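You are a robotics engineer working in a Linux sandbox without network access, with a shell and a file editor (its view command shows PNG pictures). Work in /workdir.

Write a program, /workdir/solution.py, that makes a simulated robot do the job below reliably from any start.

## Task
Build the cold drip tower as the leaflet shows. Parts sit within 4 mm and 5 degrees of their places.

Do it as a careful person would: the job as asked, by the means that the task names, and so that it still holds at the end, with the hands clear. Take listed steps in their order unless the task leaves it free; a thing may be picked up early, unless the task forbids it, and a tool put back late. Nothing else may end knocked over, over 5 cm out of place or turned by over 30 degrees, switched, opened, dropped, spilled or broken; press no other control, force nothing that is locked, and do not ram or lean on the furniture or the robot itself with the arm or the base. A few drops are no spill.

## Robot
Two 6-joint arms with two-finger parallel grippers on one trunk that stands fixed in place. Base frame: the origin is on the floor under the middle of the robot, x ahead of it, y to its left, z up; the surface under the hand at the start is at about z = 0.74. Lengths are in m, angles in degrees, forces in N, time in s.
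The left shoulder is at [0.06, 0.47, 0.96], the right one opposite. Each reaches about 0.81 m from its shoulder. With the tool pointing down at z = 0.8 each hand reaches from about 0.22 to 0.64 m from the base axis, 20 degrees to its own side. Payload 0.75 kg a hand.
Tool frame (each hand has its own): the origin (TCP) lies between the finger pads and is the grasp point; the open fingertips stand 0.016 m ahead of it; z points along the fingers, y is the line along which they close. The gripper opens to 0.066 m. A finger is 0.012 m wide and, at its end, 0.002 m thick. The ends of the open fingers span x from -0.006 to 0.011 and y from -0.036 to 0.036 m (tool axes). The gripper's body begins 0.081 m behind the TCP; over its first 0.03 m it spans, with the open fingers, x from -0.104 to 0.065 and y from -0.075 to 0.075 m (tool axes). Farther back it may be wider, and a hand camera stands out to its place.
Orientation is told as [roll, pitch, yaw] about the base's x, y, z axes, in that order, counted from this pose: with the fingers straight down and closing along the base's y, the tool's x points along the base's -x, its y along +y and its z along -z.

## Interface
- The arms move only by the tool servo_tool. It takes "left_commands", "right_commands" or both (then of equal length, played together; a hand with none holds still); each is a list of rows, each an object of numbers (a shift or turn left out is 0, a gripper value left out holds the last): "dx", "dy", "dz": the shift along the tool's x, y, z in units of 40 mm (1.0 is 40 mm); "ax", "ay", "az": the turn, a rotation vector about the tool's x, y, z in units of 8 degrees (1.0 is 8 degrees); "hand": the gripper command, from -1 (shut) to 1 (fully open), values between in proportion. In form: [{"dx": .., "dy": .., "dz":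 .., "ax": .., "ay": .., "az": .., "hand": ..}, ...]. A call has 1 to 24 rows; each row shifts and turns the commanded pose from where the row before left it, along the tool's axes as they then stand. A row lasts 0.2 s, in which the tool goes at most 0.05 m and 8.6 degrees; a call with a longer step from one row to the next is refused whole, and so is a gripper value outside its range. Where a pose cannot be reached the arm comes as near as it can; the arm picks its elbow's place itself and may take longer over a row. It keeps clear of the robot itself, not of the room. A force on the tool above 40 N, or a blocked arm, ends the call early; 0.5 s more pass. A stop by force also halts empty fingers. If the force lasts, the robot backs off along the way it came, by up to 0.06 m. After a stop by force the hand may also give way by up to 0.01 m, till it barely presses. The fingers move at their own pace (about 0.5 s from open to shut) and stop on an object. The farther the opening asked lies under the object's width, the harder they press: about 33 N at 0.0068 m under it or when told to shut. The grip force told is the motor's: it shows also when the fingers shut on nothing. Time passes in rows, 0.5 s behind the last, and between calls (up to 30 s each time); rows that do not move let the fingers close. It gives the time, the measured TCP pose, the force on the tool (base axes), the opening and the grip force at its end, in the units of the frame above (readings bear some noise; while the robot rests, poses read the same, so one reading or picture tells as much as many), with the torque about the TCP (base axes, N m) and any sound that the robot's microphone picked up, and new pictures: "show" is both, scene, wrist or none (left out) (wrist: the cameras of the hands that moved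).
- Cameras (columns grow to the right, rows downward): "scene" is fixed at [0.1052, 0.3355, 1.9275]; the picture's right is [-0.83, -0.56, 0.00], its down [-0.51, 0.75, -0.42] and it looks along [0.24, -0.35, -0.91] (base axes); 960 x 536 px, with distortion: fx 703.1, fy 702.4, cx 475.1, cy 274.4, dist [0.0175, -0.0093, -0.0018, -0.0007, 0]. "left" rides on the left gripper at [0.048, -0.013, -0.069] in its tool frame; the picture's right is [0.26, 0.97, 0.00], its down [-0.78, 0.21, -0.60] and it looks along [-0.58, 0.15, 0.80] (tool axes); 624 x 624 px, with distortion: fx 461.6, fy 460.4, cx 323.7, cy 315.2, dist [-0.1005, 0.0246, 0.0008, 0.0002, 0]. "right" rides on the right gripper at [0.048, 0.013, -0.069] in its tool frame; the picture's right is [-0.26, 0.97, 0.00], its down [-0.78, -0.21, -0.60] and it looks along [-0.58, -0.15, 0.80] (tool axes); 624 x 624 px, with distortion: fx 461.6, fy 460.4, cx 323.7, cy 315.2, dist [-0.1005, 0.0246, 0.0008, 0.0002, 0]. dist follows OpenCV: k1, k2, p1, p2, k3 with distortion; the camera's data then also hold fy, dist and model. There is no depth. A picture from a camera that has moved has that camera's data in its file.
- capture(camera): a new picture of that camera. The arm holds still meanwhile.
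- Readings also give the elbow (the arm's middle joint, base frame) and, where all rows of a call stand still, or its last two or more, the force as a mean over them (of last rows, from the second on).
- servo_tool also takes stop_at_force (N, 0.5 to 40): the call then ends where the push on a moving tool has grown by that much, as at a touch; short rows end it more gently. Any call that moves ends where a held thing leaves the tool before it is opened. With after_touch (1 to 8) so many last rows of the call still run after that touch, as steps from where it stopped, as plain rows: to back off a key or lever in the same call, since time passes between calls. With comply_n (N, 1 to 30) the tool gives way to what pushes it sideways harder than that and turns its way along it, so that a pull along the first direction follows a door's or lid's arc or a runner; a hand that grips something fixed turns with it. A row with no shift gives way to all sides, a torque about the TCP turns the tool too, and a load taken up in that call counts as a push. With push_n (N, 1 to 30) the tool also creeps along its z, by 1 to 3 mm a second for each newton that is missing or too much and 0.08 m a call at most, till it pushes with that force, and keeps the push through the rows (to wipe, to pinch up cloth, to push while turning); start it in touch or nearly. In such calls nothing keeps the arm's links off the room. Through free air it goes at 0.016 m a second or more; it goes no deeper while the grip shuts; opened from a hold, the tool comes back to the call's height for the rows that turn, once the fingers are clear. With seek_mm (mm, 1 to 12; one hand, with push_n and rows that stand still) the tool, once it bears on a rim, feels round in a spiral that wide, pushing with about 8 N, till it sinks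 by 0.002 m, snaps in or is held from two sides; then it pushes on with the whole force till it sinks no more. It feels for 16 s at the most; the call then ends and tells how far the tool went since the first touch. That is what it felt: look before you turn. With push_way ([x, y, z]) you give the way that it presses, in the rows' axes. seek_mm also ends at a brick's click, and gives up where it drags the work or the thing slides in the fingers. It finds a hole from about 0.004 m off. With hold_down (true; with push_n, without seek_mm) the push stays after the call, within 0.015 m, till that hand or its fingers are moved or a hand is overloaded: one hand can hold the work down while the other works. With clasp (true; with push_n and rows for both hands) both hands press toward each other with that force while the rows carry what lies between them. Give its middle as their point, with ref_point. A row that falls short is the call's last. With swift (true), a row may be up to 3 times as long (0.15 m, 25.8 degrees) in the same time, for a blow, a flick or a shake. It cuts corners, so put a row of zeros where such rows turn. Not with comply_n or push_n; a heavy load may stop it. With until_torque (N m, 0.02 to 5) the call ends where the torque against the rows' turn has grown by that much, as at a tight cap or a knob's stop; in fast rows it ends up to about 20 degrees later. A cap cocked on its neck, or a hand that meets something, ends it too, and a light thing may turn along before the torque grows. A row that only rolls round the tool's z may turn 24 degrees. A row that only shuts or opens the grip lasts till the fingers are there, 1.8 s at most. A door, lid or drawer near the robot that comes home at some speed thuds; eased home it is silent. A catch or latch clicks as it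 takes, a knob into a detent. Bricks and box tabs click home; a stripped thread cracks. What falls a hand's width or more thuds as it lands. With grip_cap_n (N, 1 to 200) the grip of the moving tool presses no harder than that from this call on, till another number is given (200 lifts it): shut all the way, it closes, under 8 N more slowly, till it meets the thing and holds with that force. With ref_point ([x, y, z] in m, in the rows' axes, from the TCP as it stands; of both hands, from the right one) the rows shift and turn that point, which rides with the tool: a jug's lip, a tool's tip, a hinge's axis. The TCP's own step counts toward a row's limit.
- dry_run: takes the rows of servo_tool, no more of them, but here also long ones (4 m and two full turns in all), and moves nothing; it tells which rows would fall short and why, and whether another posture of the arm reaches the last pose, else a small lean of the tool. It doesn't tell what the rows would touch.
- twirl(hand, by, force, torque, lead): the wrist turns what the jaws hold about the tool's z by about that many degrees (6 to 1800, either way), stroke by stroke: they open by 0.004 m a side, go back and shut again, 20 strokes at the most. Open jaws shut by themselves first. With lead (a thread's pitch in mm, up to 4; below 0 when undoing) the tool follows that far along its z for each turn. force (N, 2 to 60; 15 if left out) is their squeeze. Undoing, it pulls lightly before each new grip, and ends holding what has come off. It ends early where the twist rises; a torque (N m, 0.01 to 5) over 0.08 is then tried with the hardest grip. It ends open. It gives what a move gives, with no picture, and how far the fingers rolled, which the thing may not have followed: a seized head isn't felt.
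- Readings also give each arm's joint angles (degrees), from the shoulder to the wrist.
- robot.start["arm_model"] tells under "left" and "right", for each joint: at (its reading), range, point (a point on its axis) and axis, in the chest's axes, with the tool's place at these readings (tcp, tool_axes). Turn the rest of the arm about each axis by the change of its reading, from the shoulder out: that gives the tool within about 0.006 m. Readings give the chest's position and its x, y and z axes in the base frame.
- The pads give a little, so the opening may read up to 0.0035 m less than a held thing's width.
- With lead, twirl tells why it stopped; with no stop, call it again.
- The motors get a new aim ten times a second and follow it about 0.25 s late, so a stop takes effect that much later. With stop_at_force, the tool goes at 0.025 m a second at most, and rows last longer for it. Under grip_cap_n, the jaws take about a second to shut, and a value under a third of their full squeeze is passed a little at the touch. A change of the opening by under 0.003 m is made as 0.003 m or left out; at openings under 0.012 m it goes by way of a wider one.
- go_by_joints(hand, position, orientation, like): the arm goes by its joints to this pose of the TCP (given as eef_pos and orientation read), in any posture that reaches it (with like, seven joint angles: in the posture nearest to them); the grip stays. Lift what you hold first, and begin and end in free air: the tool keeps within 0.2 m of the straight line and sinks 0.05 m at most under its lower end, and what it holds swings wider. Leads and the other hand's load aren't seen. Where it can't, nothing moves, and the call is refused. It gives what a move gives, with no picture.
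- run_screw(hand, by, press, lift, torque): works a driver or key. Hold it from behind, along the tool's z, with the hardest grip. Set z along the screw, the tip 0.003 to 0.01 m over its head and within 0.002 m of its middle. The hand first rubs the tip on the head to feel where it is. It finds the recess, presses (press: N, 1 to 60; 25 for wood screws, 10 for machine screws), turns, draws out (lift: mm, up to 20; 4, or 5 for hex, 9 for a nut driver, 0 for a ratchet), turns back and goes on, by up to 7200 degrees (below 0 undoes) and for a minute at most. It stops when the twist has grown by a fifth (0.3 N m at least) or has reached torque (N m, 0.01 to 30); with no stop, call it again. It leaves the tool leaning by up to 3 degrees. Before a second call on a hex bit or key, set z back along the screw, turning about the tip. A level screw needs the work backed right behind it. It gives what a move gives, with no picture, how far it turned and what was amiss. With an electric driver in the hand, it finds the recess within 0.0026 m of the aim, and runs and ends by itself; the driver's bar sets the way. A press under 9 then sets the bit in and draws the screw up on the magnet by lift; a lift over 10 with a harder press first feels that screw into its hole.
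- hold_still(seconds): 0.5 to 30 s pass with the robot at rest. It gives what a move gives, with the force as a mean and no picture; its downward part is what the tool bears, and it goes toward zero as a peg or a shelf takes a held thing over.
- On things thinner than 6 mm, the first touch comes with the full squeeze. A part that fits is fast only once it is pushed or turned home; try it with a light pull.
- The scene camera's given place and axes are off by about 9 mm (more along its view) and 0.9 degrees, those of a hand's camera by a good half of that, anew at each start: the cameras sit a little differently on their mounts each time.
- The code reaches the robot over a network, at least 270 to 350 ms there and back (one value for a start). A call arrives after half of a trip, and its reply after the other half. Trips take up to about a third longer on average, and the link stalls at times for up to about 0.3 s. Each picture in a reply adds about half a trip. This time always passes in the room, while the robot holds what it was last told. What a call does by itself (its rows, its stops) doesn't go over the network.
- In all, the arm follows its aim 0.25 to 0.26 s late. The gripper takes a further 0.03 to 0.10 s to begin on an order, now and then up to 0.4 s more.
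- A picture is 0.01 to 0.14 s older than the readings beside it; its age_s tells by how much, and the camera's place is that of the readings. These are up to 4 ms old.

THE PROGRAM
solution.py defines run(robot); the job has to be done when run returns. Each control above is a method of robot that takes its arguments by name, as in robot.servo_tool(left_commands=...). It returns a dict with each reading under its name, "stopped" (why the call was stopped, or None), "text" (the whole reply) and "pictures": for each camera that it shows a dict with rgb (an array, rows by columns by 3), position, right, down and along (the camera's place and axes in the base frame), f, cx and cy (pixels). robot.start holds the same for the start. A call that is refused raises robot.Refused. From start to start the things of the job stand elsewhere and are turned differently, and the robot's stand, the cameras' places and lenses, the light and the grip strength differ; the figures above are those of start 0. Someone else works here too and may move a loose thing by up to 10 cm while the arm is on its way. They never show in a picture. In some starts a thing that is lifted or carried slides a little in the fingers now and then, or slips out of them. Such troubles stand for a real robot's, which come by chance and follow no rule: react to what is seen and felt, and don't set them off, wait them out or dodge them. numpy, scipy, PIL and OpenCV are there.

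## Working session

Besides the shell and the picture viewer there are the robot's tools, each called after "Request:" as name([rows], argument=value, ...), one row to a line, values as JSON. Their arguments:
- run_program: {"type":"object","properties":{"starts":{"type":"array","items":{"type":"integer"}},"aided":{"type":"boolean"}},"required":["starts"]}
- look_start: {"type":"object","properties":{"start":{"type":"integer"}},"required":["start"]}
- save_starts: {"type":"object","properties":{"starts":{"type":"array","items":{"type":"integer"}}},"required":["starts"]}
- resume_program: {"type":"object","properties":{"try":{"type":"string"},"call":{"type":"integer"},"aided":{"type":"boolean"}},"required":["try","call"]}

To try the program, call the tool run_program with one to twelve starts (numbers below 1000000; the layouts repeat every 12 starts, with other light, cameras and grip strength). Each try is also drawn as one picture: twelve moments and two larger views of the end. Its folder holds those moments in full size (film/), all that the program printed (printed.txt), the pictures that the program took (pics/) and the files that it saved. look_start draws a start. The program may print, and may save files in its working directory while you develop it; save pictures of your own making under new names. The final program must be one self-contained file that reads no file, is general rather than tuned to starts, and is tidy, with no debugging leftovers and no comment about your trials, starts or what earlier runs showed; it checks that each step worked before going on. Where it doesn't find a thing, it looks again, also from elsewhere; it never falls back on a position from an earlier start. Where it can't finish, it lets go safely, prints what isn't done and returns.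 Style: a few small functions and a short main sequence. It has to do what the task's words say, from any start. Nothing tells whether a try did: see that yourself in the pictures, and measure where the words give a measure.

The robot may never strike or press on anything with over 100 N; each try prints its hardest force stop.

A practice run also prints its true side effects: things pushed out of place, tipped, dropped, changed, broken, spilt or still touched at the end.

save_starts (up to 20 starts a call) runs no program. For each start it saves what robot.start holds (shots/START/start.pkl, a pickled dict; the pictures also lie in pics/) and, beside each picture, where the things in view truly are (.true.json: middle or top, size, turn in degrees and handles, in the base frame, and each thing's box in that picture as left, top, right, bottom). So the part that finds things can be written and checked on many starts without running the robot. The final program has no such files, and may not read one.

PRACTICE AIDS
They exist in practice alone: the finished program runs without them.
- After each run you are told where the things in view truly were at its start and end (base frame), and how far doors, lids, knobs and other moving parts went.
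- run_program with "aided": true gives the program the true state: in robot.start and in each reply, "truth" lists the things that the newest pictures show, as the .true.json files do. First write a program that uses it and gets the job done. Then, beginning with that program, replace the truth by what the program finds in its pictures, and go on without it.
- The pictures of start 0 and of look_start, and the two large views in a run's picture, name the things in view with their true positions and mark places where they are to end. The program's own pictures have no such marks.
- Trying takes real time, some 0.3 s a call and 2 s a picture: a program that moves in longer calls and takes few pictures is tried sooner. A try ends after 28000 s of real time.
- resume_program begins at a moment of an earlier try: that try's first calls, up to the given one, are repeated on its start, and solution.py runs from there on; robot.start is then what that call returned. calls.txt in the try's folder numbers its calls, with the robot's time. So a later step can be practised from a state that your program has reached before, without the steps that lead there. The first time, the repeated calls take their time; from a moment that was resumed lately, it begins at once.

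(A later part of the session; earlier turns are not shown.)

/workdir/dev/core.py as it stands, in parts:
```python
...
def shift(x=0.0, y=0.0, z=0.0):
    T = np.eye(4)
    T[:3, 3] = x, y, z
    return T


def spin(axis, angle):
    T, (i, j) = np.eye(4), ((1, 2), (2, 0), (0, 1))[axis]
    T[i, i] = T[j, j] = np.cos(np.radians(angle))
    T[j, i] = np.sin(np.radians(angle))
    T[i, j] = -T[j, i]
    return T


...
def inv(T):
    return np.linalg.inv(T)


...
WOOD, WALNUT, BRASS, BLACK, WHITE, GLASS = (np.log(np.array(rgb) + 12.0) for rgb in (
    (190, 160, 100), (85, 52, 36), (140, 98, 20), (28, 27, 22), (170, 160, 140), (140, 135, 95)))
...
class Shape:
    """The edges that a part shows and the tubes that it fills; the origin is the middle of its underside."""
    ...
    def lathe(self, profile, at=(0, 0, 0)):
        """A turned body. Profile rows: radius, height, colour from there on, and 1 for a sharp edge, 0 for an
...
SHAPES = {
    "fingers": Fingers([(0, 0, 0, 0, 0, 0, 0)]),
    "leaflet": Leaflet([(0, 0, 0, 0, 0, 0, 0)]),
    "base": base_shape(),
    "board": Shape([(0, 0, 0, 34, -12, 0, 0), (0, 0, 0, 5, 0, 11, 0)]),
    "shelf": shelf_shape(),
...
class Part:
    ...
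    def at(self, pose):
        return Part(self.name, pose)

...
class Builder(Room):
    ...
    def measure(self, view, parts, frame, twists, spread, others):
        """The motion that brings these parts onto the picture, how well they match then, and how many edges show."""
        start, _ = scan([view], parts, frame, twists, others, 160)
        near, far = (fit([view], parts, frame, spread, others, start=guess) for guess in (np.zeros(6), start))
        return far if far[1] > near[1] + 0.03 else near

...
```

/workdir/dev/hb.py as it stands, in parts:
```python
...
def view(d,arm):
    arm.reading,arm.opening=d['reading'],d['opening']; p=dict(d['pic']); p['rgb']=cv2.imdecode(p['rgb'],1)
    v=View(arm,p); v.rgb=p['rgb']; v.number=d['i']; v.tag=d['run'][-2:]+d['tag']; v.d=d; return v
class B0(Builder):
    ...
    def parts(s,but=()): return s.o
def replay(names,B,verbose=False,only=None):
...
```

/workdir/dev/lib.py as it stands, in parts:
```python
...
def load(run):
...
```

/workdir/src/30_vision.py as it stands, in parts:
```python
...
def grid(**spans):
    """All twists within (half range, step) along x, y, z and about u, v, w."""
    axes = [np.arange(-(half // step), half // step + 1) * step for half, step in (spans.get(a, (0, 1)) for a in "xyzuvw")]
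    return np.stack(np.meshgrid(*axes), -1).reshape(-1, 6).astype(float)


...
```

```bash
cd /workdir && cat src/60_room.py
```

```text
# ---------------------------------------------------------------- finding ways and grasps

BACK = 65  # how far short of a part the hand looks at it
RISE = 35  # how far a part is lifted straight up
# Per part: the grasp's distance from its axis, the fingertips' height, the depth between them, the width there.
GRIPS = {"carafe": (0, 63, 10, 52.5), "pillar": (0, 76, 12, 22), "shelf": (50, 2.5, 6, 30), "chamber": (0, 48, 12, 58),
         "filter": (0, 53.5, 6, 14), "flask": (0, 75.5, 7, 55), "lid": (0, 18, 6, 18)}


def box(*spans):
    return list(itertools.product(*(np.linspace(low, high, int((high - low) / 17) + 2) for low, high in spans)))


@functools.cache
def hand_balls(opening):
    """Centres and radii of balls that cover the hand (tool axes)."""
    fingers = [np.linspace(*finger(opening, sign, back)[i:i + 2], 4)
               for sign in (-1, 1) for back in (0, 6, 13, 21, 30, 40, 50, 60, 68) for i in (0, 2)]
    body = (box((-22, 22), (opening / 2 + 7, opening / 2 + 30), (-78, -54)) + box((-22, 32), (0, 75), (-102, -78)) +
            box((-25, 25), (0, 25), (-140, -105)) + box((-104, -50), (0, 22), (-132, -100)) +
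            box((42, 66), (0, 23), (-90, -65)))
    body = np.unique(np.vstack([body, np.array(body) * [1, -1, 1]]), axis=0)
    wrist = np.linspace([0, 0, -150], [0, 0, -200], 3)
    return np.vstack([*fingers, body, wrist]), np.repeat([0, 4, 42], [4 * len(fingers), len(body), len(wrist)])


def grasps(part):
    """Tool poses in the part's axes, each with its cost. The table leaves less depth for a part that lies."""
    out, tips, depth, width = GRIPS[part.name]
    tilts, best = (-10, 0, 10, 20, 30, 38, 46, 54, 62, 70), 8
    if part.fallen:
        tilts, best, depth = (*tilts[3:], 78), 58, min(depth, width / 4)
    for tilt, heading in itertools.product(tilts, (0, 180) if out else (0,)):
        height = tips + depth * np.cos(np.radians(tilt)) + 5.6 * abs(np.sin(np.radians(tilt)))
        yield tool_pose((out, 0, height), heading, tilt) @ shift(-3.3, 0, depth - 16), (tilt - best)**2 / (20 if out else 50)


def approach_opening(name):
    return min(OPEN, GRIPS[name][3] + 17)


def release_opening(name):
    return min(OPEN, GRIPS[name][3] + 10)


def shortened(way, clear):
    """The stops of a way after its start, without those that can be skipped."""
    if len(way) == 1:
        return []
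    far = next((i for i in range(len(way) - 1, 1, -1) if clear(way[0], way[i])), 1)
    return [way[far]] + shortened(way[far:], clear)


class Room:
    """What stands on the table, and how the arms get about in it."""

    def __init__(self):
        self.tower, self.loose, self.fixtures = [], [], []
        self.near_corner, self.far_corner = np.full(2, np.inf), np.full(2, -np.inf)  # of where parts have stood
        self.dice = np.random.default_rng(0)

    def parts(self, but=()):
        return [part for part in self.tower + self.loose + self.fixtures if part not in but]

    def furniture_gaps(self, points, radii):
        """Gaps to the table, or to what may stand on its unknown stretches, and to the robot's stand."""
        x, y, z = points.T
        known = (y > self.near_corner[1] - 130) & (y < self.far_corner[1] + 180)
        gaps = z - np.where(known, TABLE - 8, 890), np.hypot((x - 180).clip(0), (z - 855).clip(0)) - 8
        return [min(FAR, (gap - radii).min()) for gap in gaps]

    def gaps(self, arm, q, opening, load=None):
        """The gap between the arm in this posture and each thing."""
        _, elbow, wrist, tool = links(arm.side, q)
        centres, radii = hand_balls(round(opening))
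        points = [carried(tool, centres), np.linspace(elbow[:3, 3], wrist[:3, 3], 8)]
        points = np.vstack(points + ([carried(tool, load.surface)] if load else []))
        radii = np.r_[radii, [45] * 8, np.zeros(len(points) - len(radii) - 8)]
        return np.array(self.furniture_gaps(points, radii) + [part.gap(points, radii) for part in self.parts()])

    def route(self, arm, goal):
        """Postures by which the arm gets to the goal clear of everything. Ways grow at random from both ends until
        two meet; the longer that takes, the less room they need."""
        def state(q):
            tool = forward(arm.side, q)
            return tool[:3, 3], self.gaps(arm, q, arm.opening, arm.load), lean(tool @ arm.load.pose) if arm.load else 0

        def free(q):
            here, gaps, tipped = state(q)
            need = np.min([room - 2 + 0.2 * care * norm(here - end) for end, room, _ in ends], axis=0)
            return (gaps >= np.minimum(need, 12 + 36 * care)).all() and tipped < max(end[2] for end in ends) + 25 - 15 * care

        def clear(a, b):
            path = np.linspace(a, b, int(stride(arm.side, a, b) / 12) + 2)
            return all(free(q) for start in (4, 0, 2, 6, 1, 3, 5, 7) for q in path[start::8])

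        ends, own, other = (state(arm.joints), state(goal)), [[arm.joints]], [[goal]]
        for attempt in range(1500):
            care, spread = 0.995**attempt, min(attempt, 50)
            way = own[int(len(own) * self.dice.random()**2)]
            step = shift(*self.dice.normal([0, 0, 50], [spread, spread, 40]) * self.dice.uniform(0.3, 1.5))
            bend = twist(np.r_[0, 0, 0, self.dice.normal(0, [0.02, 0.12, 0.2]) * spread])
            via = inverse(arm.side, step @ forward(arm.side, way[-1]) @ bend) if attempt else way[-1]
            if not attempt or slack(via) > 0 and clear(way[-1], via):
                own.append(way + [via])
                back = min(other, key=lambda way: stride(arm.side, way[-1], via))
                if clear(via, back[-1]):
                    return shortened((own[-1] + back[::-1])[::-1 if attempt % 2 else 1], clear)
            own, other = other, own
        raise Trouble(f"no free way for the {arm.side} arm")

    def viewpoints(self, arm, target, distances, tilts, turns=(0, -20, 20, -40, 40), rolls=(0,)):
        """Free postures in which the hand's camera has the target just beyond the fingertips."""
        heading = bearing(target - SHOULDER[arm.side])
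        for tilt, turn, distance, roll in itertools.product(tilts, turns, distances, rolls):
            tool = tool_pose((0, 0, 0), heading + turn, tilt, roll)
            q = inverse(arm.side, shift(*(target - carried(tool @ arm.mount @ spin(X, 11), [0, 0, distance]))) @ tool)
            if slack(q) > 5 and self.gaps(arm, q, OPEN).min() > 25:
                yield q

    def reach(self, arm, part, grasp, opening, rise):
        """The cost of this grasp on the part, and the part with its axes turned to the best side for it."""
        options, best = [], (np.inf, part)
        for turn in range(0, 360, 360 if part.fallen else 120 if part.shape.turns else 15):
            turned = part.at(part.pose @ spin(Z, turn))
            tool = turned.pose @ grasp
            if slack(inverse(arm.side, tool)) > 0:
                poses = tool, tool @ shift(z=-BACK / 2), tool @ shift(z=-BACK), shift(z=rise) @ tool
                path = np.array([inverse(arm.side, T) for T in poses])
                least = min(map(slack, path))
                if least > 0 and np.ptp(path, axis=0).max() < 40:
                    options.append((max(0, 16 - least)**2 / 6 + 0.04 * abs(path[0, [3, 5]]).sum(), turned, path))
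        for cost, turned, path in sorted(options, key=first):
            if cost < best[0]:
                gaps = np.min([self.gaps(arm, q, opening) for q in path], axis=0)
                cost += ((15 - gaps).clip(0)**2).sum() / 5 if gaps.min() > 2 else np.inf
                best = min(best, (cost, turned), key=first)
        return best

    def spots(self, name, sides, shun=0):
        """Free places on the table for a part; first come those handy for these arms and beyond shun from the tower."""
        rated, chosen = [], []
        lanes = [np.arange(low, high, 20) for low, high in zip(self.near_corner, self.far_corner)]
        for x, y, turn in itertools.product(*lanes, (0, 30, 60, 90) if SHAPES[name].turns else (0,)):
            spot = Part(name, shift(x, y, TABLE) @ spin(Z, turn))
            points, far = spot.surface, max(norm(SHOULDER[side][:2] - [x, y]) for side in sides)
            if far < 680 and (points[:, :2] > np.maximum(self.near_corner, [230, -np.inf])).all() and \
                    points[:, 1].max() < self.far_corner[1]:
                gap = min(part.gap(points) for part in self.parts())
                if gap > 10:
                    rated.append((abs(far - 470) - 2.5 * gap + 5 * max(0, shun - norm(self.tower[0].local(points)).min()), spot))
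        for _, spot in sorted(rated, key=first):
            if len(chosen) < 6 and all(norm(spot.middle - other.middle) > 35 for other in chosen):
                chosen.append(spot)
        return chosen
```

```bash
cd /workdir && sed -n 1,330p src/70_builder.py
```

```text
# ---------------------------------------------------------------- looking and handling

MIDDLE = [np.zeros(3)]
# The leaflet's steps: part, its seats, their height over the table, how far it goes in.
STEPS = [("carafe", MIDDLE, 22, 7), *[("pillar", CORNERS, 22, 14)] * 3, ("shelf", MIDDLE, 122, 26),
         ("chamber", MIDDLE, 122, 12), ("filter", MIDDLE, 140, 58), *[("pillar", CORNERS, 134, 14)] * 3,
         ("shelf", MIDDLE, 234, 26), ("flask", MIDDLE, 234, 12), ("lid", MIDDLE, 316, 8)]
PLACES = np.array(list(itertools.product(range(171, 770, 49), range(-600, 540, 49))))
HOVER = 20  # how far over the mouth of its seat a part is looked at
PARALLAX = 1.0  # how much nearer than it is a held part looks, compared with the tower
RELAY = 45  # the cost of setting a part down on the way
NUDGES = [spin(Z, 137.5 * k)[:2, 0] * 1.2 * np.sqrt(k) for k in (0, *range(10))]  # aims of the tries at a seat
# How a fallen part lies: the lean of its axis and the height of its middle.
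FALLEN = {"carafe": (90, 38), "pillar": (90, 11), "chamber": (90, 29), "filter": (105, 15), "flask": (54, 43)}


def standing(name):
    """The poses in which a part stands on the table or in the rack."""
    return [shift(z=TABLE + z) for z in ((12, 0) if name == "pillar" else (0,))]


def lying(name):
    """The poses in which a part lies on its side, with its x axis down."""
    for heading in range(0, 360, 15) if name in FALLEN else ():
        tilt, height = FALLEN[name]
        yield shift(z=TABLE + height) @ spin(Z, heading) @ spin(Y, tilt) @ shift(z=-SHAPES[name].height / 2)


def places_near(point, reach):
    return PLACES[norm(PLACES - point[:2]) < reach]


def parked(side):
    sign = np.sign(SHOULDER[side][1])
    return inverse(side, tool_pose((330, 520 * sign, 1070), 10 * sign, 0))


def sits(seat, pose, play):
    """Whether a pose is level, at the seat's height and within this distance of it."""
    error = inv(seat) @ pose
    return norm(error[:2, 3]) < play and abs(error[2, 3]) < 4 and lean(error) < 4


class Builder(Room):
    def __init__(self, robot):
        super().__init__()
        self.arms = [Arm(robot, side) for side in SIDES]
        self.working, self.rounds, self.setbacks = None, 0, 0

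    @property
    def steps(self):
        """The steps still to be done."""
        return STEPS[max(len(self.tower) - 1, 0):]

    @property
    def missing(self):
        """How many parts of each kind have not been found."""
        return Counter(step[0] for step in self.steps) - Counter(part.name for part in self.loose)

    def seats(self):
        """The empty seats for the next step."""
        name, corners, height, _ = self.steps[0]
        seats = [Part(name, self.tower[0].pose @ shift(*corner[:2], height)) for corner in corners]
        return [seat for seat in seats if all(norm(seat.middle - part.middle) > 5 for part in self.tower if part.name == name)]

    def travel(self, arm, goal, opening=None):
        """Takes the arm to a posture, once the other one is out of the way."""
        if self.working not in (None, arm):
            self.park()
        self.working = arm
        if opening and opening < arm.opening:
            arm.grip(opening)
        for q in self.route(arm, goal):
            arm.sweep(q)
        if opening:
            arm.grip(opening)

    def park(self):
        if self.working:
            self.travel(self.working, parked(self.working.side))
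            self.working.jump(parked(self.working.side))
            self.working = None

    # ------------------------------------------------------------ the table

    def look_at(self, arm, target, distances, tilts, turns=(0, -25, 25)):
        """A list with a picture of the target, if the hand can get one."""
        for q in self.viewpoints(arm, target, distances, tilts, turns):
            self.travel(arm, q, OPEN)
            return [arm.look()]
        return []

    def overview(self):
        """Pictures of the table and the tower's top, from other directions each time."""
        views, turns = [], np.roll([0, 25, -25], -self.rounds)
        self.rounds += 1
        for arm in sorted(self.arms, key=lambda arm: arm is not self.working):
            for x, y in ((340, 400), (580, 400), (580, 130), (340, 130)):
                target = np.array([x, np.copysign(y, SHOULDER[arm.side][1]), TABLE + 20])
                views += self.look_at(arm, target, (400, 460), (-12, 0, 10, 20, 30), turns)
            for tilts in ((10, 20), (45, 35)) if self.tower else ():
                views += self.look_at(arm, self.tower[-1].middle, (300, 360), tilts, turns)
        return views

    def calibrate(self):
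        """Finds the base, each arm's errors and the leaflet. Gives the pictures taken for it."""
        for arm in self.arms:
            arm.zero, arm.flex = np.zeros(6), np.zeros(6)
            if not self.rounds:
                arm.jump(parked(arm.side))
        views = self.overview()
        for arm in self.arms:
            measure_mount(arm, [view for view in views if view.arm is arm])
        match, base = max((found for view in views for found in
                           search([view], "base", standing("base"), places_near([470, 0], 370), (), 1)), key=first)
        if match < 0.3:
            raise Trouble("the base is not to be seen")
        behind = shift(*base.pose[:3, 3]) @ shift(x=100)
        self.fixtures = [Part("leaflet", behind)]
        for arm in self.arms[::-1]:
            views += self.look_round(arm, base, [view.reading for view in facing(views, base) if view.arm is arm])
        sightings = [(view, seen) for view in facing(views, base) if (seen := sight_base(view, base)) is not None]
        if min(sum(view.arm is arm for view, _ in sightings) for arm in self.arms) < 4:
            raise Trouble("too few pictures show the base")
        pose, misfit = solve_calibration(self.arms, sightings, base.pose)
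        if np.sort(misfit)[-2] > 5:
            raise Trouble("the pictures of the base disagree")
        self.tower = [base.at(pose)]
        for view in views:
            view.locate()
        leanings = [shift(z=TABLE) @ spin(Z, angle) for angle in np.arange(-5, 5.1, 2)]
        match, leaflet = max(search(views, "leaflet", leanings, places_near(behind[:2, 3] + [50, 0], 200), self.tower, 3), key=first)
        self.fixtures = [leaflet] if match > 0.5 else self.fixtures
        return views

    def look_round(self, arm, base, used):
        """Pictures of the base from postures as unlike each other and those used as can be."""
        free = np.array(list(self.viewpoints(arm, base.middle, (250, 330, 410), (-10, 10, 25, 40), rolls=(-35, 0, 35))))
        views, used = [], used or [arm.reading]
        for _ in range(5 if len(free) else 0):
            used.append(free[np.min([norm((free - q) * [2, 2, 2, 1, 1, 1]) for q in used], axis=0).argmax()])
            self.travel(arm, used[-1])
            views.append(arm.look())
        return views

    def survey(self, views):
        """Finds the tower, checks the loose parts, and searches for those that are not where they were."""
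        self.find_tower(views)
        self.loose = [part for part in self.loose if not facing(views, part) or refine(views, part, self.parts([part]))[0] > 0.45]
        if self.steps[0][0] in self.missing:
            self.find_at_seat(views)
        for rests in (standing, lying):
            self.find_loose(views, rests)
        if self.missing and self.setbacks < 3:
            raise Trouble("not to be seen: " + ", ".join(self.missing))

    def find_tower(self, views):
        base, others = self.tower[0], self.parts(self.tower[:1])
        if refine(views, base, others)[0] < 0.45:
            turned = shift(z=TABLE) @ spin(Z, bearing(base.pose[:, 0]))
            match, found = max(search(views, "base", [turned], places_near(base.middle, 160), (), 3), key=first)
            if match < 0.3:
                raise Trouble("the base is not to be seen")
            self.move_tower(found.pose @ inv(base.pose))

    def move_tower(self, move):
        for part in self.tower:
            part.pose = move @ part.pose

    def find_at_seat(self, views):
        """Looks whether the next part has got into a seat, or lies askew on it."""
        starts = [twist(v) for v in grid(u=(10, 10), v=(10, 10))]
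        tried = [(*refine(views, seat.at(seat.pose @ shift(z=lean(start) / 2) @ start), self.parts(), [4, 4, 4, 5, 5, 4]), seat)
                 for seat in self.seats() for start in starts]
        match, part, seat = max(tried, key=first)
        if match > 0.38:
            self.tower.append(seat) if sits(seat.pose, part.pose, 4) else self.loose.append(part)

    def find_loose(self, views, rests):
        """Searches the table for the missing parts, and takes a closer look at doubtful finds."""
        rated = [found for name, count in self.missing.items() for found in
                 search(views, name, rests(name), PLACES, self.tower + self.loose, 2 * count + 5)]
        for match, part in sorted(rated, key=first, reverse=True):
            if match > 0.3 and part.name in self.missing and part.clear_of(self.tower + self.loose):
                if match < 0.62:
                    arm = min(self.arms, key=lambda arm: norm(SHOULDER[arm.side] - part.middle))
                    close = self.look_at(arm, part.middle, (280, 340, 420), (0, -12, 10, 20, 30))
                    match, part = refine(close, part, self.parts())
                if match > 0.42:
                    self.add_loose(part)

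    def add_loose(self, part):
        self.loose.append(part)
        if part.pose[2, 3] > TABLE + 10 and not part.fallen:
            self.fixtures.append(Part("board", part.pose))
        points = np.vstack([part.surface, self.tower[0].surface])[:, :2]
        self.near_corner, self.far_corner = np.minimum(self.near_corner, points.min(0)), np.maximum(self.far_corner, points.max(0))

    # ------------------------------------------------------------ planning a move

    def plan(self):
        """The next move toward the hardest empty seat: arm, grasp, part, goal, and how far it goes in there."""
        name, _, _, depth = self.steps[0]
        parts = [part for part in self.loose if part.name == name]
        parts = [part for part in parts if part.fallen] or parts
        if not parts:
            raise Trouble(f"no {name} is to be seen")
        choices = [(grasp, cost + self.dice.uniform(0, 12 * self.setbacks)) for grasp, cost in grasps(parts[0])]

        def options(among, opening, rise):
            """For each arm and grasp: the cost of the handiest part, that part turned to suit, and as it is."""
            return {(arm, i): min(((*self.reach(arm, part, grasp, opening, rise), part) for part in among), key=first)
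                    for arm in self.arms for i, (grasp, _) in enumerate(choices)}

        def cheapest(takes, puts):
            return min(((takes[key][0] + puts[key][0] + choices[key[1]][1], key) for key in takes), key=first)

        takes = options(parts, approach_opening(name), RISE)
        puts = max((options([seat], release_opening(name), depth + HOVER) for seat in self.seats()),
                   key=lambda puts: cheapest(puts, puts)[0])
        cost, key = cheapest(takes, puts)
        moves = [(cost + 10 * RELAY * parts[0].fallen, key, puts)]  # a fallen part had better be stood up first
        if moves[0][0] > RELAY + cheapest(takes, takes)[0] / 2 + cheapest(puts, puts)[0] / 2:
            for spot in self.spots(name, {cheapest(ends, ends)[1][0].side for ends in (takes, puts)}):
                stops = options([spot], approach_opening(name), RISE)
                cost, key = cheapest(takes, stops)
                moves.append((cost + cheapest(stops, puts)[0] + RELAY, key, stops))
        cost, key, goals = min(moves, key=first)
        if cost == np.inf:
            raise Trouble(f"the {name} is out of reach")
        _, turned, part = takes[key]
        part.pose = turned.pose
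        return key[0], choices[key[1]][0], part, goals[key][1], depth * (goals is puts)

    # ------------------------------------------------------------ measuring from close by

    def measure(self, view, parts, frame, twists, spread, others):
        """The motion that brings these parts onto the picture, how well they match then, and how many edges show."""
        start, _ = scan([view], parts, frame, twists, others, 160)
        near, far = (fit([view], parts, frame, spread, others, start=guess) for guess in (np.zeros(6), start))
        return far if far[1] > near[1] + 0.03 else near

    def measure_part(self, view, part):
        turns = part.shape.turns or part.fallen
        twists, spread = grid(x=(8, 0.8), y=(8, 0.8), w=(4 * turns, 1)), [3, 3, 1, 0.3, 0.3, 3 if turns else 0.01]
        move, match, count = self.measure(view, [part], shift(*part.middle), twists, spread, self.parts([part]))
        if match < 0.4 or count < 20:
            raise Trouble(f"the {part.name} is not where it was")
        return part.at(move @ part.pose)

    def measure_load(self, view):
        """Finds how the part sits in the fingers, and tells whether it was to be seen there."""
        arm, pads, tried = view.arm, view.hand @ shift(3, 0, 8), []
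        for slid in (0, -14, 14, -28, 28):
            part = arm.load.at(pads @ spin(Y, slid) @ inv(pads) @ view.hand @ arm.load.pose)
            move, match, _ = self.measure(view, [part], pads, grid(x=(9, 0.75), z=(12, 1), v=(8, 1)),
                                          [1.5, 0.4, 1.5, 0.6, 3, 0.6], self.parts())
            tried.append((match - abs(slid) / 300, part.at(move @ part.pose)))
            if tried[-1][0] > 0.5:
                break
        match, part = max(tried, key=first)
        if match > 0.3:
            arm.load = part.at(inv(view.hand) @ part.pose)
        return match > 0.3

    def measure_fit(self, view, seat):
        """Measures the load and the tower in one picture. Gives the seat as the load has to be aimed at it."""
        if not self.measure_load(view):
            raise Trouble(f"the {seat.name} is not to be seen in the hand")
        load, height = seat.at(view.hand @ view.arm.load.pose), seat.pose[2, 3]
        frame, twists = self.tower[0].pose @ shift(z=height - TABLE), grid(x=(4, 0.8), y=(4, 0.8), w=(2, 1))
        move, match, count = self.measure(view, self.tower, frame, twists, [1, 1, 0.6, 0.1, 0.1, 0.6], self.loose + [load])
        if match < 0.3 and count > 60:
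            raise Trouble("the tower is not where it was")
        level = upright(move @ frame, height) @ inv(frame)
        self.move_tower(level)
        seat.pose = level @ seat.pose
        return shift(*PARALLAX * spin(Z, bearing(view.hand[:, 0]))[:2, 0]) @ seat.pose

    # ------------------------------------------------------------ handling

    def take(self, arm, part, grasp):
        opening, width = approach_opening(part.name), GRIPS[part.name][3]
        self.travel(arm, inverse(arm.side, part.pose @ grasp @ shift(z=-BACK)), opening)
        arm.way_out = arm.pose
        for back in (38, 0):
            part.pose = self.measure_part(arm.look(), part).pose
            tool = part.pose @ grasp @ shift(z=-back)
            arm.line(tool, 6)
            arm.settle(tool, within=1.2 + back / 20, tries=4)
        held = inv(arm.pose) @ part.pose
        arm.grip(0)
        if not width - 5 < arm.opening < width + 2.5:
            arm.grip(opening)
            raise Trouble(f"the fingers missed the {part.name}")
        self.loose.remove(part)
        arm.load = part.at(shift(y=-carried(held, grasp[:3, 3])[1]) @ held)
        arm.way_out = shift(z=RISE) @ arm.pose
        arm.line(shift(z=14) @ arm.pose, 3)
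        arm.line(arm.way_out, 6)
        arm.way_out = None
        self.measure_load(arm.look())

    def put(self, arm, goal, depth):
        """Sets the load down on the table, or, with a depth to go in by, on the tower."""
        height = (depth or 20) + HOVER
        self.travel(arm, inverse(arm.side, shift(z=height) @ goal.pose @ inv(arm.load.pose)))
        arm.way_out = arm.pose
        if not depth:
            self.measure_load(arm.look())
            self.lower(arm, goal.pose, 0)
            return self.add_loose(goal.at(upright(self.let_go(arm, goal).pose, TABLE)))
        for nudge in NUDGES:
            aim = shift(*nudge) @ self.measure_fit(arm.look(), goal)
            if self.lower(arm, aim, depth) and sits(self.measure_fit(arm.look(), goal), arm.pose @ arm.load.pose, 3):
                break
            arm.line(shift(z=height + goal.pose[2, 3] - (arm.pose @ arm.load.pose)[2, 3]) @ arm.pose, 4)
        else:
            raise Trouble(f"the {goal.name} does not go in")
        if not sits(goal.pose, self.let_go(arm, goal).pose, 4):
            raise Trouble(f"the {goal.name} does not sit right")
        self.tower.append(min(self.seats(), key=lambda seat: norm(seat.middle - goal.middle)))

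    def lower(self, arm, aim, depth):
        """Lowers the load to a pose that it goes into by this depth. Tells whether it got there."""
        tool, foot = aim @ inv(arm.load.pose), arm.load.pose[:3, 3]
        arm.line(shift(z=depth + 5) @ tool, 5)
        arm.settle(shift(z=depth + 5) @ tool, foot, within=0.8 if depth else 2)
        for height in ([depth - 6] if depth > 10 else []) + [0.3]:
            arm.line(shift(z=height) @ tool, 2.5)
```

```bash
cd /workdir && sed -n 330,400p src/70_builder.py; cat dev/hb.py dev/hb_show.py dev/hb_make.py; cat dev/ed.py; cat dev/spy.py
```

```text
            arm.line(shift(z=height) @ tool, 2.5)
            if carried(arm.pose, foot)[2] - aim[2, 3] > height + 3.5:
                return False
        return True

    def let_go(self, arm, goal):
        """Opens the hand and draws it back. Gives the part as it is seen then."""
        arm.load, tool = None, arm.pose
        arm.way_out = tool @ shift(z=-BACK)
        arm.grip(release_opening(goal.name))
        arm.line(tool @ shift(z=-25), 4)
        arm.line(arm.way_out, 8)
        arm.way_out = None
        return self.measure_part(arm.look(), goal)

    def free_hand(self):
        """Backs the working hand off, and sets what it holds down well away from the tower."""
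        arm = self.working
        if arm and arm.way_out is not None:
            way_out, arm.way_out = arm.way_out, None
            arm.line(way_out, 4)
        if arm and arm.load:
            name, grasp = arm.load.name, inv(arm.load.pose)
            options = [self.reach(arm, spot, grasp, release_opening(name), 20 + HOVER) for spot in self.spots(name, [arm.side], 190)]
            options = [(cost + 4 * rank + self.dice.uniform(0, 12 * self.setbacks), spot)
                       for rank, (cost, spot) in enumerate(options) if cost < np.inf]
            if not options:
                raise Trouble(f"no free place for the {name}")
            self.put(arm, min(options, key=first)[1], 0)

    def advance(self):
        """Does the next step, after getting its bearings if need be."""
        if not self.tower:
            self.survey(self.calibrate())
        elif self.setbacks:
            todo = len(self.steps)
            self.free_hand()
            self.survey(self.overview())
            if len(self.steps) < todo:
                return
        for _ in range(4):
            arm, grasp, part, goal, depth = self.plan()
            self.take(arm, part, grasp)
            self.put(arm, goal, depth)
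            if depth:
                return
        raise Trouble(f"the {part.name} does not get nearer to the tower")


def run(robot):
    builder = Builder(robot)
    while builder.steps and builder.setbacks < 7:
        try:
            builder.advance()
            builder.setbacks = 0
        except Trouble as trouble:
            print(f"Setback: {trouble}.")
            builder.setbacks += 1
    for last_move in (builder.free_hand, builder.park):
        try:
            last_move()
        except Trouble as trouble:
            print(f"Setback: {trouble}.")
    print("Not built in: " + ", ".join(step[0] for step in builder.steps) if builder.steps else "The tower is built.")
"""hb.py names: replays the in-hand measurement"""
from lib import *
import collections,os
TN={v:k for k,v in NAMES.items()}
HALF=dict(carafe=42,pillar=63,shelf=6,chamber=38,filter=34,flask=45,lid=15.5)
SEQ=pickle.load(open('/workdir/v/hb.pkl','rb'))
def view(d,arm):
    arm.reading,arm.opening=d['reading'],d['opening']; p=dict(d['pic']); p['rgb']=cv2.imdecode(p['rgb'],1)
    v=View(arm,p); v.rgb=p['rgb']; v.number=d['i']; v.tag=d['run'][-2:]+d['tag']; v.d=d; return v
class B0(Builder):
    def __init__(s): s.o=[]
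    def parts(s,but=()): return s.o
def replay(names,B,verbose=False,only=None):
    R=collections.defaultdict(list)
    for seq in SEQ:
        m=seq[0]['measures'][0]; name=m['parts'][0][0]
        if name not in names or only and not only(seq): continue
        arm=FakeArm(seq[0]['side'],seq[0]['cal']); n=0
        for k,d in enumerate(seq):
            v=view(d,arm); B.o=[Part(*x) for x in d['measures'][0]['others']]
            if k==0: arm.load=Part(name,inv(v.hand)@m['parts'][0][1])
            B.measure_load(v); T=d['measures'][-1]
            if T['who']!='measure_tower': continue
            n+=1; tower=upright(T['result'][0]@T['frame'],T['frame'][2,3]); pose=v.hand@arm.load.pose
            cal=tower@shift(z=740-tower[2,3]); cal=cal@spin(Z,-120*round(bearing((inv(d['base'])@cal)[:,0])/120))@inv(d['base'])
            ts=[(carried(cal,np.array(t['centre'])*1000),t) for t in d['truth'] if t['name']==TN[name]]
            mid=carried(pose,[0,0,HALF[name]])
            if not ts: continue
            c,t=min(ts,key=lambda x:norm(x[0]-mid))
            if name=='shelf': c=c-16*(cal@spin(Z,t['yaw']+90))[:3,0]
            if t['tilt']>1 or norm(c-mid)>20: continue
            foot=c-[0,0,HALF[name]]; h=spin(Z,-bearing(-v.hand[:,0]))[:3,:3]; e=h@(pose[:3,3]-foot)
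            R[name+str(int(tower[2,3]//100)),d['tag'] if n<3 else 'later'].append((d['run'][-2:],d['i'],e))
            if verbose: print(d['run'],d['i'],d['tag'],e,'lean %.1f'%lean(pose),t['tilt'])
    for k,L in sorted(R.items()):
        E=np.array([l[2] for l in L]); r=norm(E[:,:2]-[-1,0]); w=np.argsort(-r)[:4]
        print('%-9s%-6s'%k,'%3d'%len(L),'mean',E.mean(0).round(1),'sd',E.std(0).round(1),'>2.5: %d'%(r>2.5).sum(),' '.join('%s/%d(%.1f,%.1f)'%(L[j][0],L[j][1],*E[j,:2]) for j in w),flush=True)
if __name__=='__main__': replay(sys.argv[1].split(','),B0())
from hb import *
want=[w.split('/') for w in sys.argv[1].split(',')]; ims=[]
for r,i in want:
    d=next(d for s in SEQ for d in s if d['run'][-2:]==r and d['i']==int(i)); v=view(d,FakeArm(d['side'],d['cal']))
    L=max([m for m in d['measures'] if m['who']=='measure_load'],key=lambda m:m['result'][1]); p=Part(L['parts'][0][0],L['result'][0]@L['parts'][0][1])
    im=draw(v,[p],1.5,[Part(*x) for x in L['others']]); c=(623-v.project(p.middle)[0])*1.5; x=int(np.clip(c-200,0,536))
    ims.append(np.clip((im[:,x:x+400]/255.)**.7*255,0,255).astype(np.uint8))
cv2.imwrite('/workdir/v/a.png',np.hstack(ims))
"""collects take->put->lower sequences with truth"""
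from lib import *
import os
TN={v:k for k,v in NAMES.items()}; TN['base']='tower base'
out=[]
for run in sorted(os.path.basename(os.path.dirname(p)) for pre in sys.argv[1:] for p in glob.glob(f'/workdir/runs/{pre}*/log.pkl')):
    if run in('011_start16',): continue
    V,calls=pickle.load(open(f'/workdir/runs/{run}/log.pkl','rb'))[:2]
    cal=None; seq=None; S=[]
    for i,d in enumerate(V):
        for t in d['truth'] or []:
            if t['name']=='tower base': base=shift(*np.array(t['centre'][:2])*1000,740)@spin(Z,t['yaw']+90)
        ms=d['measures']; L=[m for m in ms if m['who']=='measure_load']
        if not L: seq=None; continue
        if d['tag']=='take' or seq is None: seq=[]; S.append(seq)
        d=dict(d); d['run'],d['i'],d['base']=run,i,base; seq.append(d)
    out+=[s[:7] for s in S if any(d['measures'][-1]['who']=='measure_tower' for d in s) and s[0]['tag']=='take']
pickle.dump(out,open('/workdir/v/hb.pkl','wb')); print(len(out),sum(map(len,out)))
def edit(p, pairs):
    p='/workdir/'+p; t=open(p).read()
    for a,b in pairs:
        assert t.count(a)==1,(p,a,t.count(a))
        t=t.replace(a,b)
    open(p,'w').write(t)
import pickle, time, traceback, sys, os
np.set_printoptions(linewidth=200, suppress=True, precision=1)
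TRACE = open('trace.txt', 'w', buffering=1); T0 = time.time()
def log(*a): print('[%d %ds c%ds]' % (len(SPY.calls), time.time() - T0, time.process_time()), *a, file=TRACE)
class Spy:
    def __init__(s, robot):
        s.robot, s.start, s.Refused, s.calls, s.last = robot, robot.start, robot.Refused, [], robot.start
    def __getattr__(s, name):
        def call(**kw):
            r = getattr(s.robot, name)(**kw)
            s.calls.append((name, kw, {k: v for k, v in r.items() if k not in ('pictures', 'text')}))
            odd = [l for l in r['text'].split('\n') if l.strip() and 'joints allow' not in l and not l.startswith(('left_', 'right_', 'chest', 'time'))]
            if name != 'capture' and (r.get('stopped') or any(w in r['text'] for w in ('short', 'sound', 'heard', 'thud', 'click', 'reach'))): log('!!', name, r.get('stopped'), odd[:6])
            s.last = r
            return r
        return call
VIEWS = []; TAG = []
def wrap(owner, name, after=None, before=None):
    f = getattr(owner, name) if not isinstance(owner, dict) else owner[name]
    def g(*a, **k):
        if before: before(*a, **k)
        r = f(*a, **k)
        if after: after(r, *a, **k)
        return r
    if isinstance(owner, dict): owner[name] = g
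    else: setattr(owner, name, g)
def looked(v, self):
    r = SPY.last; p = dict(r['pictures'][self.side])
    p['rgb'] = cv2.imencode('.png', p['rgb'])[1]
    VIEWS.append(dict(side=self.side, pic=p, reading=v.reading, opening=v.opening, truth=r.get('truth'), call=len(SPY.calls), tag=TAG.pop() if TAG else sys._getframe(2).f_code.co_name,
                      cal=(self.zero.copy(), self.flex.copy(), self.mount.copy(), self.drawn_mount.copy()), measures=[]))
    v.number = len(VIEWS) - 1
wrap(Arm, 'look', looked)
def measured(r, self, view, parts, frame, twists, spread, others):
    who = sys._getframe(2).f_code.co_name.replace('measure_fit', 'measure_tower'); pack = lambda L: [(p.name, p.pose.copy()) for p in L]
    VIEWS[view.number]['measures'].append(dict(who=who, parts=pack(parts), frame=frame, twists=twists if len(twists) < 9 else twists[[0, -1]], spread=spread, others=pack(others), result=r))
    log('  view', view.number, who, parts[-1].name, untwist(inv(frame) @ r[0] @ frame), 'match %.2f n %d' % r[1:])
wrap(Builder, 'measure', measured)
def where(p): return '%s %s%s' % (p.name, p.pose[:3, 3].round(), ' LYING %.0f %.0f' % (lean(p.pose), bearing(p.pose[:, 2])) if p.fallen else '')
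wrap(Builder, 'plan', lambda r, *a: log('PLAN', r[0].side, 'tilt %.0f' % (180 - lean(r[1])), where(r[2]), 'hd %.0f' % bearing(-(r[2].pose @ r[1])[:, 0]), '->', where(r[3]), 'hd %.0f' % bearing(-(r[3].pose @ r[1])[:, 0]), 'final' if r[4] else 'RELAY'))
wrap(Builder, 'lower', lambda r, self, arm, aim, depth: (log('  lowered', r, untwist(inv(aim) @ arm.pose @ arm.load.pose), 'F', SPY.calls[-1][2].get(arm.side + '_force')), r and depth and TAG.append('lower')))
wrap(globals(), 'sits', lambda r, seat, pose, play: log('  sits' if r else '  NOT SITTING', play, untwist(inv(seat) @ pose)))
wrap(Builder, 'find_loose', lambda r, self, views, rests: (rests is lying or self.missing) and log('FOUND', rests.__name__, 'missing', list(self.missing.elements()), '; '.join(map(where, self.tower[:1] + self.fixtures[:1] + self.loose))))
wrap(globals(), 'refine', lambda r, views, *a: sys._getframe(2).f_code.co_name in ('find_loose',) and log('  close look', where(r[1]), '%.2f' % r[0], len(views)))
wrap(Builder, 'find_at_seat', lambda r, self, *a: log('AT SEAT', len(self.tower), list(self.missing.elements())))
wrap(Builder, 'free_hand', None, lambda *a: log('FREE HAND'))
wrap(Arm, 'grip', lambda r, self, o: log('    grip %.1f force %s' % (self.opening, SPY.last[self.side + '_finger_force'])) if o == 0 else None)
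wrap(globals(), 'solve_calibration', lambda r, arms, *a: log('CAL', r[1], [(x.zero, x.mount[:3, 3]) for x in arms]))
_init = Trouble.__init__
def _trouble(self, *a): log('TROUBLE', *a); _init(self, *a)
Trouble.__init__ = _trouble
_run = run
def run(robot):
    global SPY
    SPY = Spy(robot)
    try: _run(SPY)
    except Exception: log(traceback.format_exc()); print(traceback.format_exc()[-400:])
    finally:
        log('END'); pickle.dump((VIEWS, SPY.calls), open('log.pkl', 'wb'))
```

```bash
cd /workdir && cat dev/ev.py dev/tw.py dev/show.py dev/s2.py dev/lib.py; ls runs | tail -30; df -h . | tail -1
```

```text
"""ev.py prefix: compact digest: per PLAN with problems"""
import sys,glob,re
for d in sorted(glob.glob(f'/workdir/runs/{sys.argv[1]}*')):
    L=open(d+'/trace.txt').read().split('\n')
    print('==',d.split('/')[-1],L[-2][:24],'plans',sum('PLAN' in l for l in L))
    plan='';acc=[];view='';shown=0
    def flush():
        global shown
        if acc and (len(acc)>1 or acc[0][0]!='b'):
            shown+=1
            if shown<int(sys.argv[2]) if len(sys.argv)>2 else shown<7: print('  ',re.sub(r'\s+',' ',plan)[:118],'::',' '.join(acc)[:260])
    for l in L:
        m=re.search(r'view (\d+)',l)
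        if m: view=m.group(1)
        if 'PLAN' in l: flush(); acc=[]; plan='v'+view+' '+l[l.index('PLAN')+5:].replace('.','').replace('tilt ','t')
        if 'lowered False' in l: acc.append('b')
        if 'NOT SITTING' in l: acc.append('N'+re.sub(r'\s+',' ',l[l.index('SITTING')+7:]))
        if 'TROUBLE' in l: acc.append('T(v%s c%s):'%(view,l[1:].split()[0])+l[l.index('TROUBLE')+8:][:52]+';')
    flush()
"""tw.py run a b: tower estimate and load against the truth for each view"""
from lib import *
TN={v:k for k,v in NAMES.items()}; TN['base']='tower base'
HALF=dict(carafe=42,pillar=63,shelf=6,chamber=38,filter=34,flask=45,lid=15.5)
V,calls=pickle.load(open(f'/workdir/runs/{sys.argv[1]}/log.pkl','rb'))[:2]
cal=None
for i,d in enumerate(V):
    for t in d['truth'] or []:
        if t['name']=='tower base': base=shift(*np.array(t['centre'][:2])*1000,740)@spin(Z,t['yaw']+90)
    ms=d['measures']
    if ms and ms[-1]['who']=='measure_tower':
        T=ms[-1]; L=max(ms[:-1],key=lambda m:m['result'][1]); name=L['parts'][0][0]
        if cal is None: cal=T['parts'][0][1]@inv(base); cal=cal@base@spin(Z,-120*round(bearing((inv(base)@cal@base)[:,0])/120))@inv(base)
        if int(sys.argv[2])<=i<=int(sys.argv[3]):
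            tower=T['result'][0]@T['frame']; mid=carried(L['result'][0]@L['parts'][0][1],[0,0,HALF[name]])
            ts=[carried(cal,np.array(t['centre'])*1000) for t in d['truth'] if t['name']==TN[name]]; t=min(ts,key=lambda t:norm(t-mid))
            tl=[(x['tilt']) for x in d['truth'] if x['name']==TN[name] and norm(carried(cal,np.array(x['centre'])*1000)-t)<1]
            print(i,d['tag'],d['side'],name,'tower err',(tower[:2,3]-(cal@base)[:2,3]).round(1),'yaw %.1f'%((bearing((inv(cal@base)@tower)[:,0])+60)%120-60),'m%.2f n%d'%T['result'][1:],'load err',(mid-t).round(1),'m%.2f'%L['result'][1],'true',(carried(inv(cal),t)).round(),tl)
from lib import *
run=sys.argv[1]; ids=[int(a) for a in sys.argv[2].split(',')]; plain=len(sys.argv)>3
arms,V,calls=load(run)
mont([draw(V[i]) if plain else measured(V[i]) for i in ids],'/workdir/v/a.png',min(3,len(ids)) if len(ids)!=4 else 2)
"""s2.py run ids crop scale: load + measured overlays, cropped round the first measured part"""
from lib import *
run=sys.argv[1]; ids=[int(a) for a in sys.argv[2].split(',')]; crop=int(sys.argv[3]); sc=float(sys.argv[4])
arms,V,calls=load(run); ims=[]
for i in ids:
    v=V[i]; ms=v.d['measures']; L=max([m for m in ms if m['who']!='measure_tower'],key=lambda m:m['result'][1])
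    p=Part(L['parts'][0][0],L['result'][0]@L['parts'][0][1]); o=[Part(n,T) for n,T in L['others']]
    ims.append(draw(v,[p],sc,o,crop=(p.middle,crop)))
    if len(sys.argv)>5: ims.append(draw(v,[],sc,crop=(p.middle,crop)))
mont(ims,'/workdir/v/a.png',min(len(ims),4))
"""offline helpers: load logs as View objects"""
import sys, pickle, glob
sys.path.insert(0,'/workdir/dev')
import core
from core import *
from mont import mont
class FakeArm:
    def __init__(s, side, cal):
        s.side=side; s.zero,s.flex,s.mount,s.drawn_mount=[np.array(c) for c in cal[:4]]
    true_joints=Arm.true_joints
def load(run):
    V,calls=pickle.load(open(glob.glob(f'/workdir/runs/{run}/log.pkl')[0],'rb'))[:2]
    arms={}; out=[]
    for i,d in enumerate(V):
        arm=FakeArm(d['side'],d['cal']); arms[d['side']]=arm
        arm.reading,arm.opening=d['reading'],d['opening']
        p=dict(d['pic']); p['rgb']=cv2.imdecode(p['rgb'],1)
        v=View(arm,p); v.rgb=p['rgb']; v.tag=d.get('tag'); v.truth=d['truth']; v.number=i; v.d=d
        out.append(v)
    return arms,out,calls
def truth(views):
    T={}
    for v in views:
        for t in v.truth or []:
            if 'centre' not in t or 'yaw' not in t: continue
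            c=np.array(t['centre'])*1000
            L=T.setdefault(t['name'],[])
            if not any(norm(c-o[0])<20 for o in L): L.append((c,t['yaw'],t))
    return T
def draw(v,parts=(),scale=1,others=(),rot=True,crop=None,mask=False,col=(0,255,0)):
    im=cv2.resize(v.rgb[...,::-1],None,fx=scale,fy=scale,interpolation=cv2.INTER_CUBIC)
    if mask: im=(im*(0.6+0.4*cv2.resize(v.free,None,fx=scale,fy=scale,interpolation=cv2.INTER_NEAREST))[...,None]).astype(np.uint8)
    for part in parts:
        e=v.visible([part],[p for p in list(parts)+list(others) if p is not part])
        e=e[v.shows(e[:,:3])]
        for p in (v.project(e[:,:3])+.5)*scale-.5:
            cv2.circle(im,(int(p[0]*16),int(p[1]*16)),12,col,-1,cv2.LINE_AA,4)
    if crop is not None:
        c=((v.project(np.array(crop[0],float))+.5)*scale).astype(int); h=int(crop[1]*scale)
        im=cv2.copyMakeBorder(im,h,h,h,h,0); c=np.clip(c,0,624*scale).astype(int); im=im[c[1]:c[1]+2*h,c[0]:c[0]+2*h]
    im=np.ascontiguousarray(im[::-1,::-1] if rot else im)
    cv2.putText(im,f'{getattr(v,"number","")} {getattr(v,"tag","") or ""}',(3,14),0,.5,(0,255,255),1,cv2.LINE_AA)
    return im
np.set_printoptions(linewidth=200,suppress=True,precision=2)
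NAMES={'glass carafe':'carafe','water flask':'flask','flask lid':'lid','white filter':'filter','grounds chamber':'chamber','walnut shelf':'shelf','walnut pillar':'pillar','tower base':'base','base':'base'}
def loadcal(run):
    arms,V,calls=load(run); cal,b=pickle.load(open('/workdir/v/cal.pkl','rb'))[run]
    for s,a in arms.items(): a.zero,a.flex,a.mount=cal[s]
    for v in V: v.locate()
    T=truth(V); c,yaw,_=T['tower base'][0]; D=b@inv(shift(c[0],c[1],740)@spin(Z,yaw+90))
    P=[]
    for name,L in T.items():
        if name in NAMES:
            for c,yaw,t in L:
                p=shift(c[0],c[1],t['foot_top_z'][0]*1000)@spin(Z,yaw+90)@shift(-16*(name=='walnut shelf'))
                P.append(Part(NAMES[name],D@p))
    return V,P

def measured(v,scale=1,crop=None,**k):
    parts=[];others=[]
    for m in v.d['measures']:
        parts+=[Part(n,m['result'][0]@p) for n,p in m['parts']]
    return draw(v,parts,scale,crop=crop,**k)
011_start15
011_start16
011_start17
011_start18
011_start19
011_start20
012_start0
012_start3
013_start0
014_start21
014_start22
014_start23
014_start24
014_start25
014_start26
014_start27
014_start28
014_start29
015_start22
015_start28
016_start30
016_start31
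016_start32
016_start33
016_start34
016_start35
016_start36
016_start37
016_start38
016_start39
/dev/vda        252G  6.6G   75G   9% /
```

```bash
cd /workdir && cat > dev/hb2.py <<'E'
from hb import *
import sys
def pillar(top_sharp, dense, band=1):
    s=Shape([(0, 0, 0, 11, 0, 100, 1), (0, 0, 0, 5, 100, 124, 1)])
    s.lathe([(0, 0, BRASS, None), (10.8, 0, BRASS, 0), (10.8, 16, WALNUT, band), (10.8, 100, WALNUT, top_sharp),
         (4.9, 100, BRASS, None), (4.9, 122.5, BRASS, 0), (2.7, 126, BRASS, 0), (0, 126, BRASS, None)])
    return s
class B1(B0):
    sv=0.5; margin=0.05
    def measure_load(self, view):
        arm, pads, tried = view.arm, view.hand @ shift(3, 0, 8), []
        part = arm.load.at(view.hand @ arm.load.pose)
        move, match, _ = self.measure(view, [part], pads, grid(x=(9, 0.75), z=(12, 1)), [1.5, 0.4, 1.5, 0.3, self.sv, 0.3], self.parts())
        tried.append((match+self.margin, part.at(move @ part.pose)))
        for slid in (0, -14, 14, -28, 28):
            if tried[-1][0] > 0.5 and len(tried)>1: break
            part = arm.load.at(pads @ spin(Y, slid) @ inv(pads) @ view.hand @ arm.load.pose)
            move, match, _ = self.measure(view, [part], pads, grid(x=(9, 0.75), z=(12, 1), v=(8, 1)),
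                                          [1.5, 0.4, 1.5, 0.6, 3, 0.6], self.parts())
            tried.append((match - abs(slid) / 300, part.at(move @ part.pose)))
        match, part = max(tried, key=first)
        if match > 0.3:
            arm.load = part.at(inv(view.hand) @ part.pose)
        return match > 0.3
k=sys.argv[1]
if k=='a': SHAPES['pillar']=pillar(1,0); replay(['pillar'],B0())
if k=='b': B=B1(); B.sv=0.1; B.margin=0.1; replay(['pillar'],B)
if k=='c': SHAPES['pillar']=pillar(1,0); B=B1(); B.sv=0.1; B.margin=0.1; replay(['pillar'],B)
if k=='0': replay(['pillar'],B0())
E
cd dev; export OMP_NUM_THREADS=1; (time python3 hb2.py 0 > ../v/o0.txt; python3 hb2.py a > ../v/oa.txt) & (python3 hb2.py b > ../v/ob.txt; python3 hb2.py c > ../v/oc.txt); wait; tail -n 20 ../v/o0.txt ../v/oa.txt ../v/ob.txt ../v/oc.txt
```

```text
==> ../v/o0.txt <==
pillar7  later    5 mean [-1.8 -0.9  1.4] sd [1.  0.9 0.6] >2.5: 1 32/73(-2.8,-2.4) 33/53(-2.6,-1.0) 18/47(-1.7,-1.2) 37/48(0.1,-0.1)
pillar7  lower   40 mean [-1.4 -0.4  0.8] sd [1.4 0.7 0.7] >2.5: 3 33/59(-5.8,-1.7) 17/28(-4.2,1.7) 39/37(-3.8,0.3) 31/42(1.1,-0.6)
pillar7  put     53 mean [-0.9 -0.2  0.9] sd [1.2 0.8 0.7] >2.5: 4 33/58(-3.9,-1.6) 18/45(1.8,-1.1) 14/48(-1.1,2.5) 18/46(1.4,-1.0)
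pillar8  later   22 mean [0.4 0.1 1.1] sd [2.1 0.9 0.6] >2.5: 7 31/80(4.8,1.0) 35/98(3.7,1.3) 35/128(3.0,1.5) 34/78(3.0,0.4)
pillar8  lower   39 mean [-0.1 -0.2  1.1] sd [2.  0.7 0.5] >2.5: 8 13/76(5.1,0.4) 31/79(4.6,1.1) 35/97(4.4,1.0) 35/127(3.0,1.1)
pillar8  put     57 mean [-0.2 -0.1  1.1] sd [2.9 1.7 0.5] >2.5: 8 37/160(11.8,-1.2) 37/142(11.1,-2.0) 37/178(11.2,-1.5) 37/124(-1.5,10.8)

==> ../v/oa.txt <==
pillar7  later    5 mean [-1.8 -0.9  1.5] sd [0.9 0.9 0.6] >2.5: 1 32/73(-2.9,-2.4) 33/53(-2.3,-0.9) 18/47(-1.9,-1.3) 37/48(-0.2,0.2)
pillar7  lower   40 mean [-1.5 -0.4  1.1] sd [1.4 0.7 0.6] >2.5: 6 33/59(-6.2,-1.7) 17/28(-4.0,1.7) 39/37(-4.0,0.3) 18/40(-3.3,-1.3)
pillar7  put     53 mean [-0.9 -0.2  1. ] sd [1.3 0.8 0.6] >2.5: 6 33/58(-4.0,-1.6) 18/45(1.6,-1.1) 14/48(-1.8,2.7) 20/40(1.6,-0.0)
pillar8  later   22 mean [0.1 0.  1.1] sd [1.7 0.8 0.6] >2.5: 4 31/80(4.7,1.0) 34/78(3.1,0.5) 12/77(-3.4,-1.4) 35/98(1.7,0.7)
pillar8  lower   39 mean [-0.2 -0.2  1.2] sd [2.2 0.7 0.6] >2.5: 8 39/85(5.6,0.7) 13/76(5.1,0.4) 31/79(4.7,1.2) 35/97(4.0,0.9)
pillar8  put     57 mean [-0.1 -0.1  1.1] sd [3.  1.7 0.5] >2.5: 9 37/160(11.7,-1.2) 37/142(11.1,-2.0) 37/178(11.2,-1.5) 37/124(-1.4,10.7)

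==> ../v/ob.txt <==
pillar7  later    5 mean [-1.  -0.9  1.4] sd [1.2 0.9 0.7] >2.5: 0 32/73(-0.1,-2.2) 37/48(0.8,0.0) 33/53(-2.4,-1.0) 18/47(-1.6,-1.2)
pillar7  lower   40 mean [-1.  -0.4  0.8] sd [1.2 0.7 0.8] >2.5: 1 33/59(-5.0,-1.6) 39/37(-2.9,0.4) 17/28(-2.3,1.5) 34/35(0.8,0.0)
pillar7  put     53 mean [-1.  -0.3  0.8] sd [1.1 0.7 0.7] >2.5: 3 33/58(-4.7,-1.7) 18/45(1.8,-1.1) 36/81(-3.5,-0.9) 14/48(-0.4,2.3)
pillar8  later   22 mean [-0.3 -0.1  1. ] sd [1.4 0.8 0.6] >2.5: 3 20/73(2.6,0.4) 12/77(-3.6,-1.4) 35/98(1.7,0.7) 32/116(-2.8,-1.3)
pillar8  lower   39 mean [-0.7 -0.3  1. ] sd [1.2 0.6 0.5] >2.5: 2 35/97(2.3,0.7) 37/78(-4.1,0.5) 17/76(-3.1,-1.2) 31/79(1.0,0.7)
pillar8  put     57 mean [-0.2 -0.1  1.1] sd [2.9 1.7 0.5] >2.5: 8 37/160(11.7,-1.2) 37/142(11.0,-2.0) 37/178(11.1,-1.4) 37/124(-1.3,10.8)

==> ../v/oc.txt <==
pillar7  later    5 mean [-1.6 -0.9  1.5] sd [0.9 0.9 0.6] >2.5: 1 32/73(-2.9,-2.4) 33/53(-2.2,-0.9) 18/47(-1.6,-1.2) 37/48(-0.0,0.1)
pillar7  lower   40 mean [-1.  -0.3  1.1] sd [1.3 0.7 0.6] >2.5: 2 33/59(-5.0,-1.6) 17/28(-4.0,1.7) 20/41(1.1,0.1) 35/36(0.7,-1.1)
pillar7  put     53 mean [-1.  -0.3  0.9] sd [1.2 0.7 0.6] >2.5: 4 33/58(-4.6,-1.7) 20/40(2.2,0.1) 18/45(1.8,-1.1) 36/81(-3.5,-0.9)
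pillar8  later   22 mean [-0.2 -0.1  1. ] sd [1.3 0.8 0.6] >2.5: 2 20/73(2.9,0.4) 12/77(-3.6,-1.4) 32/116(-3.0,-1.3) 17/86(0.8,1.5)
pillar8  lower   39 mean [-0.8 -0.3  1.1] sd [1.  0.6 0.5] >2.5: 0 17/76(-3.2,-1.2) 35/97(1.1,-0.0) 12/95(0.5,-1.2) 37/78(-2.8,0.7)
pillar8  put     57 mean [-0.2 -0.1  1.1] sd [2.9 1.7 0.5] >2.5: 8 37/160(11.8,-1.2) 37/142(11.0,-2.0) 37/178(11.1,-1.4) 37/124(-1.5,10.8)
real	2m21.537s
user	2m10.084s
sys	0m9.478s
```

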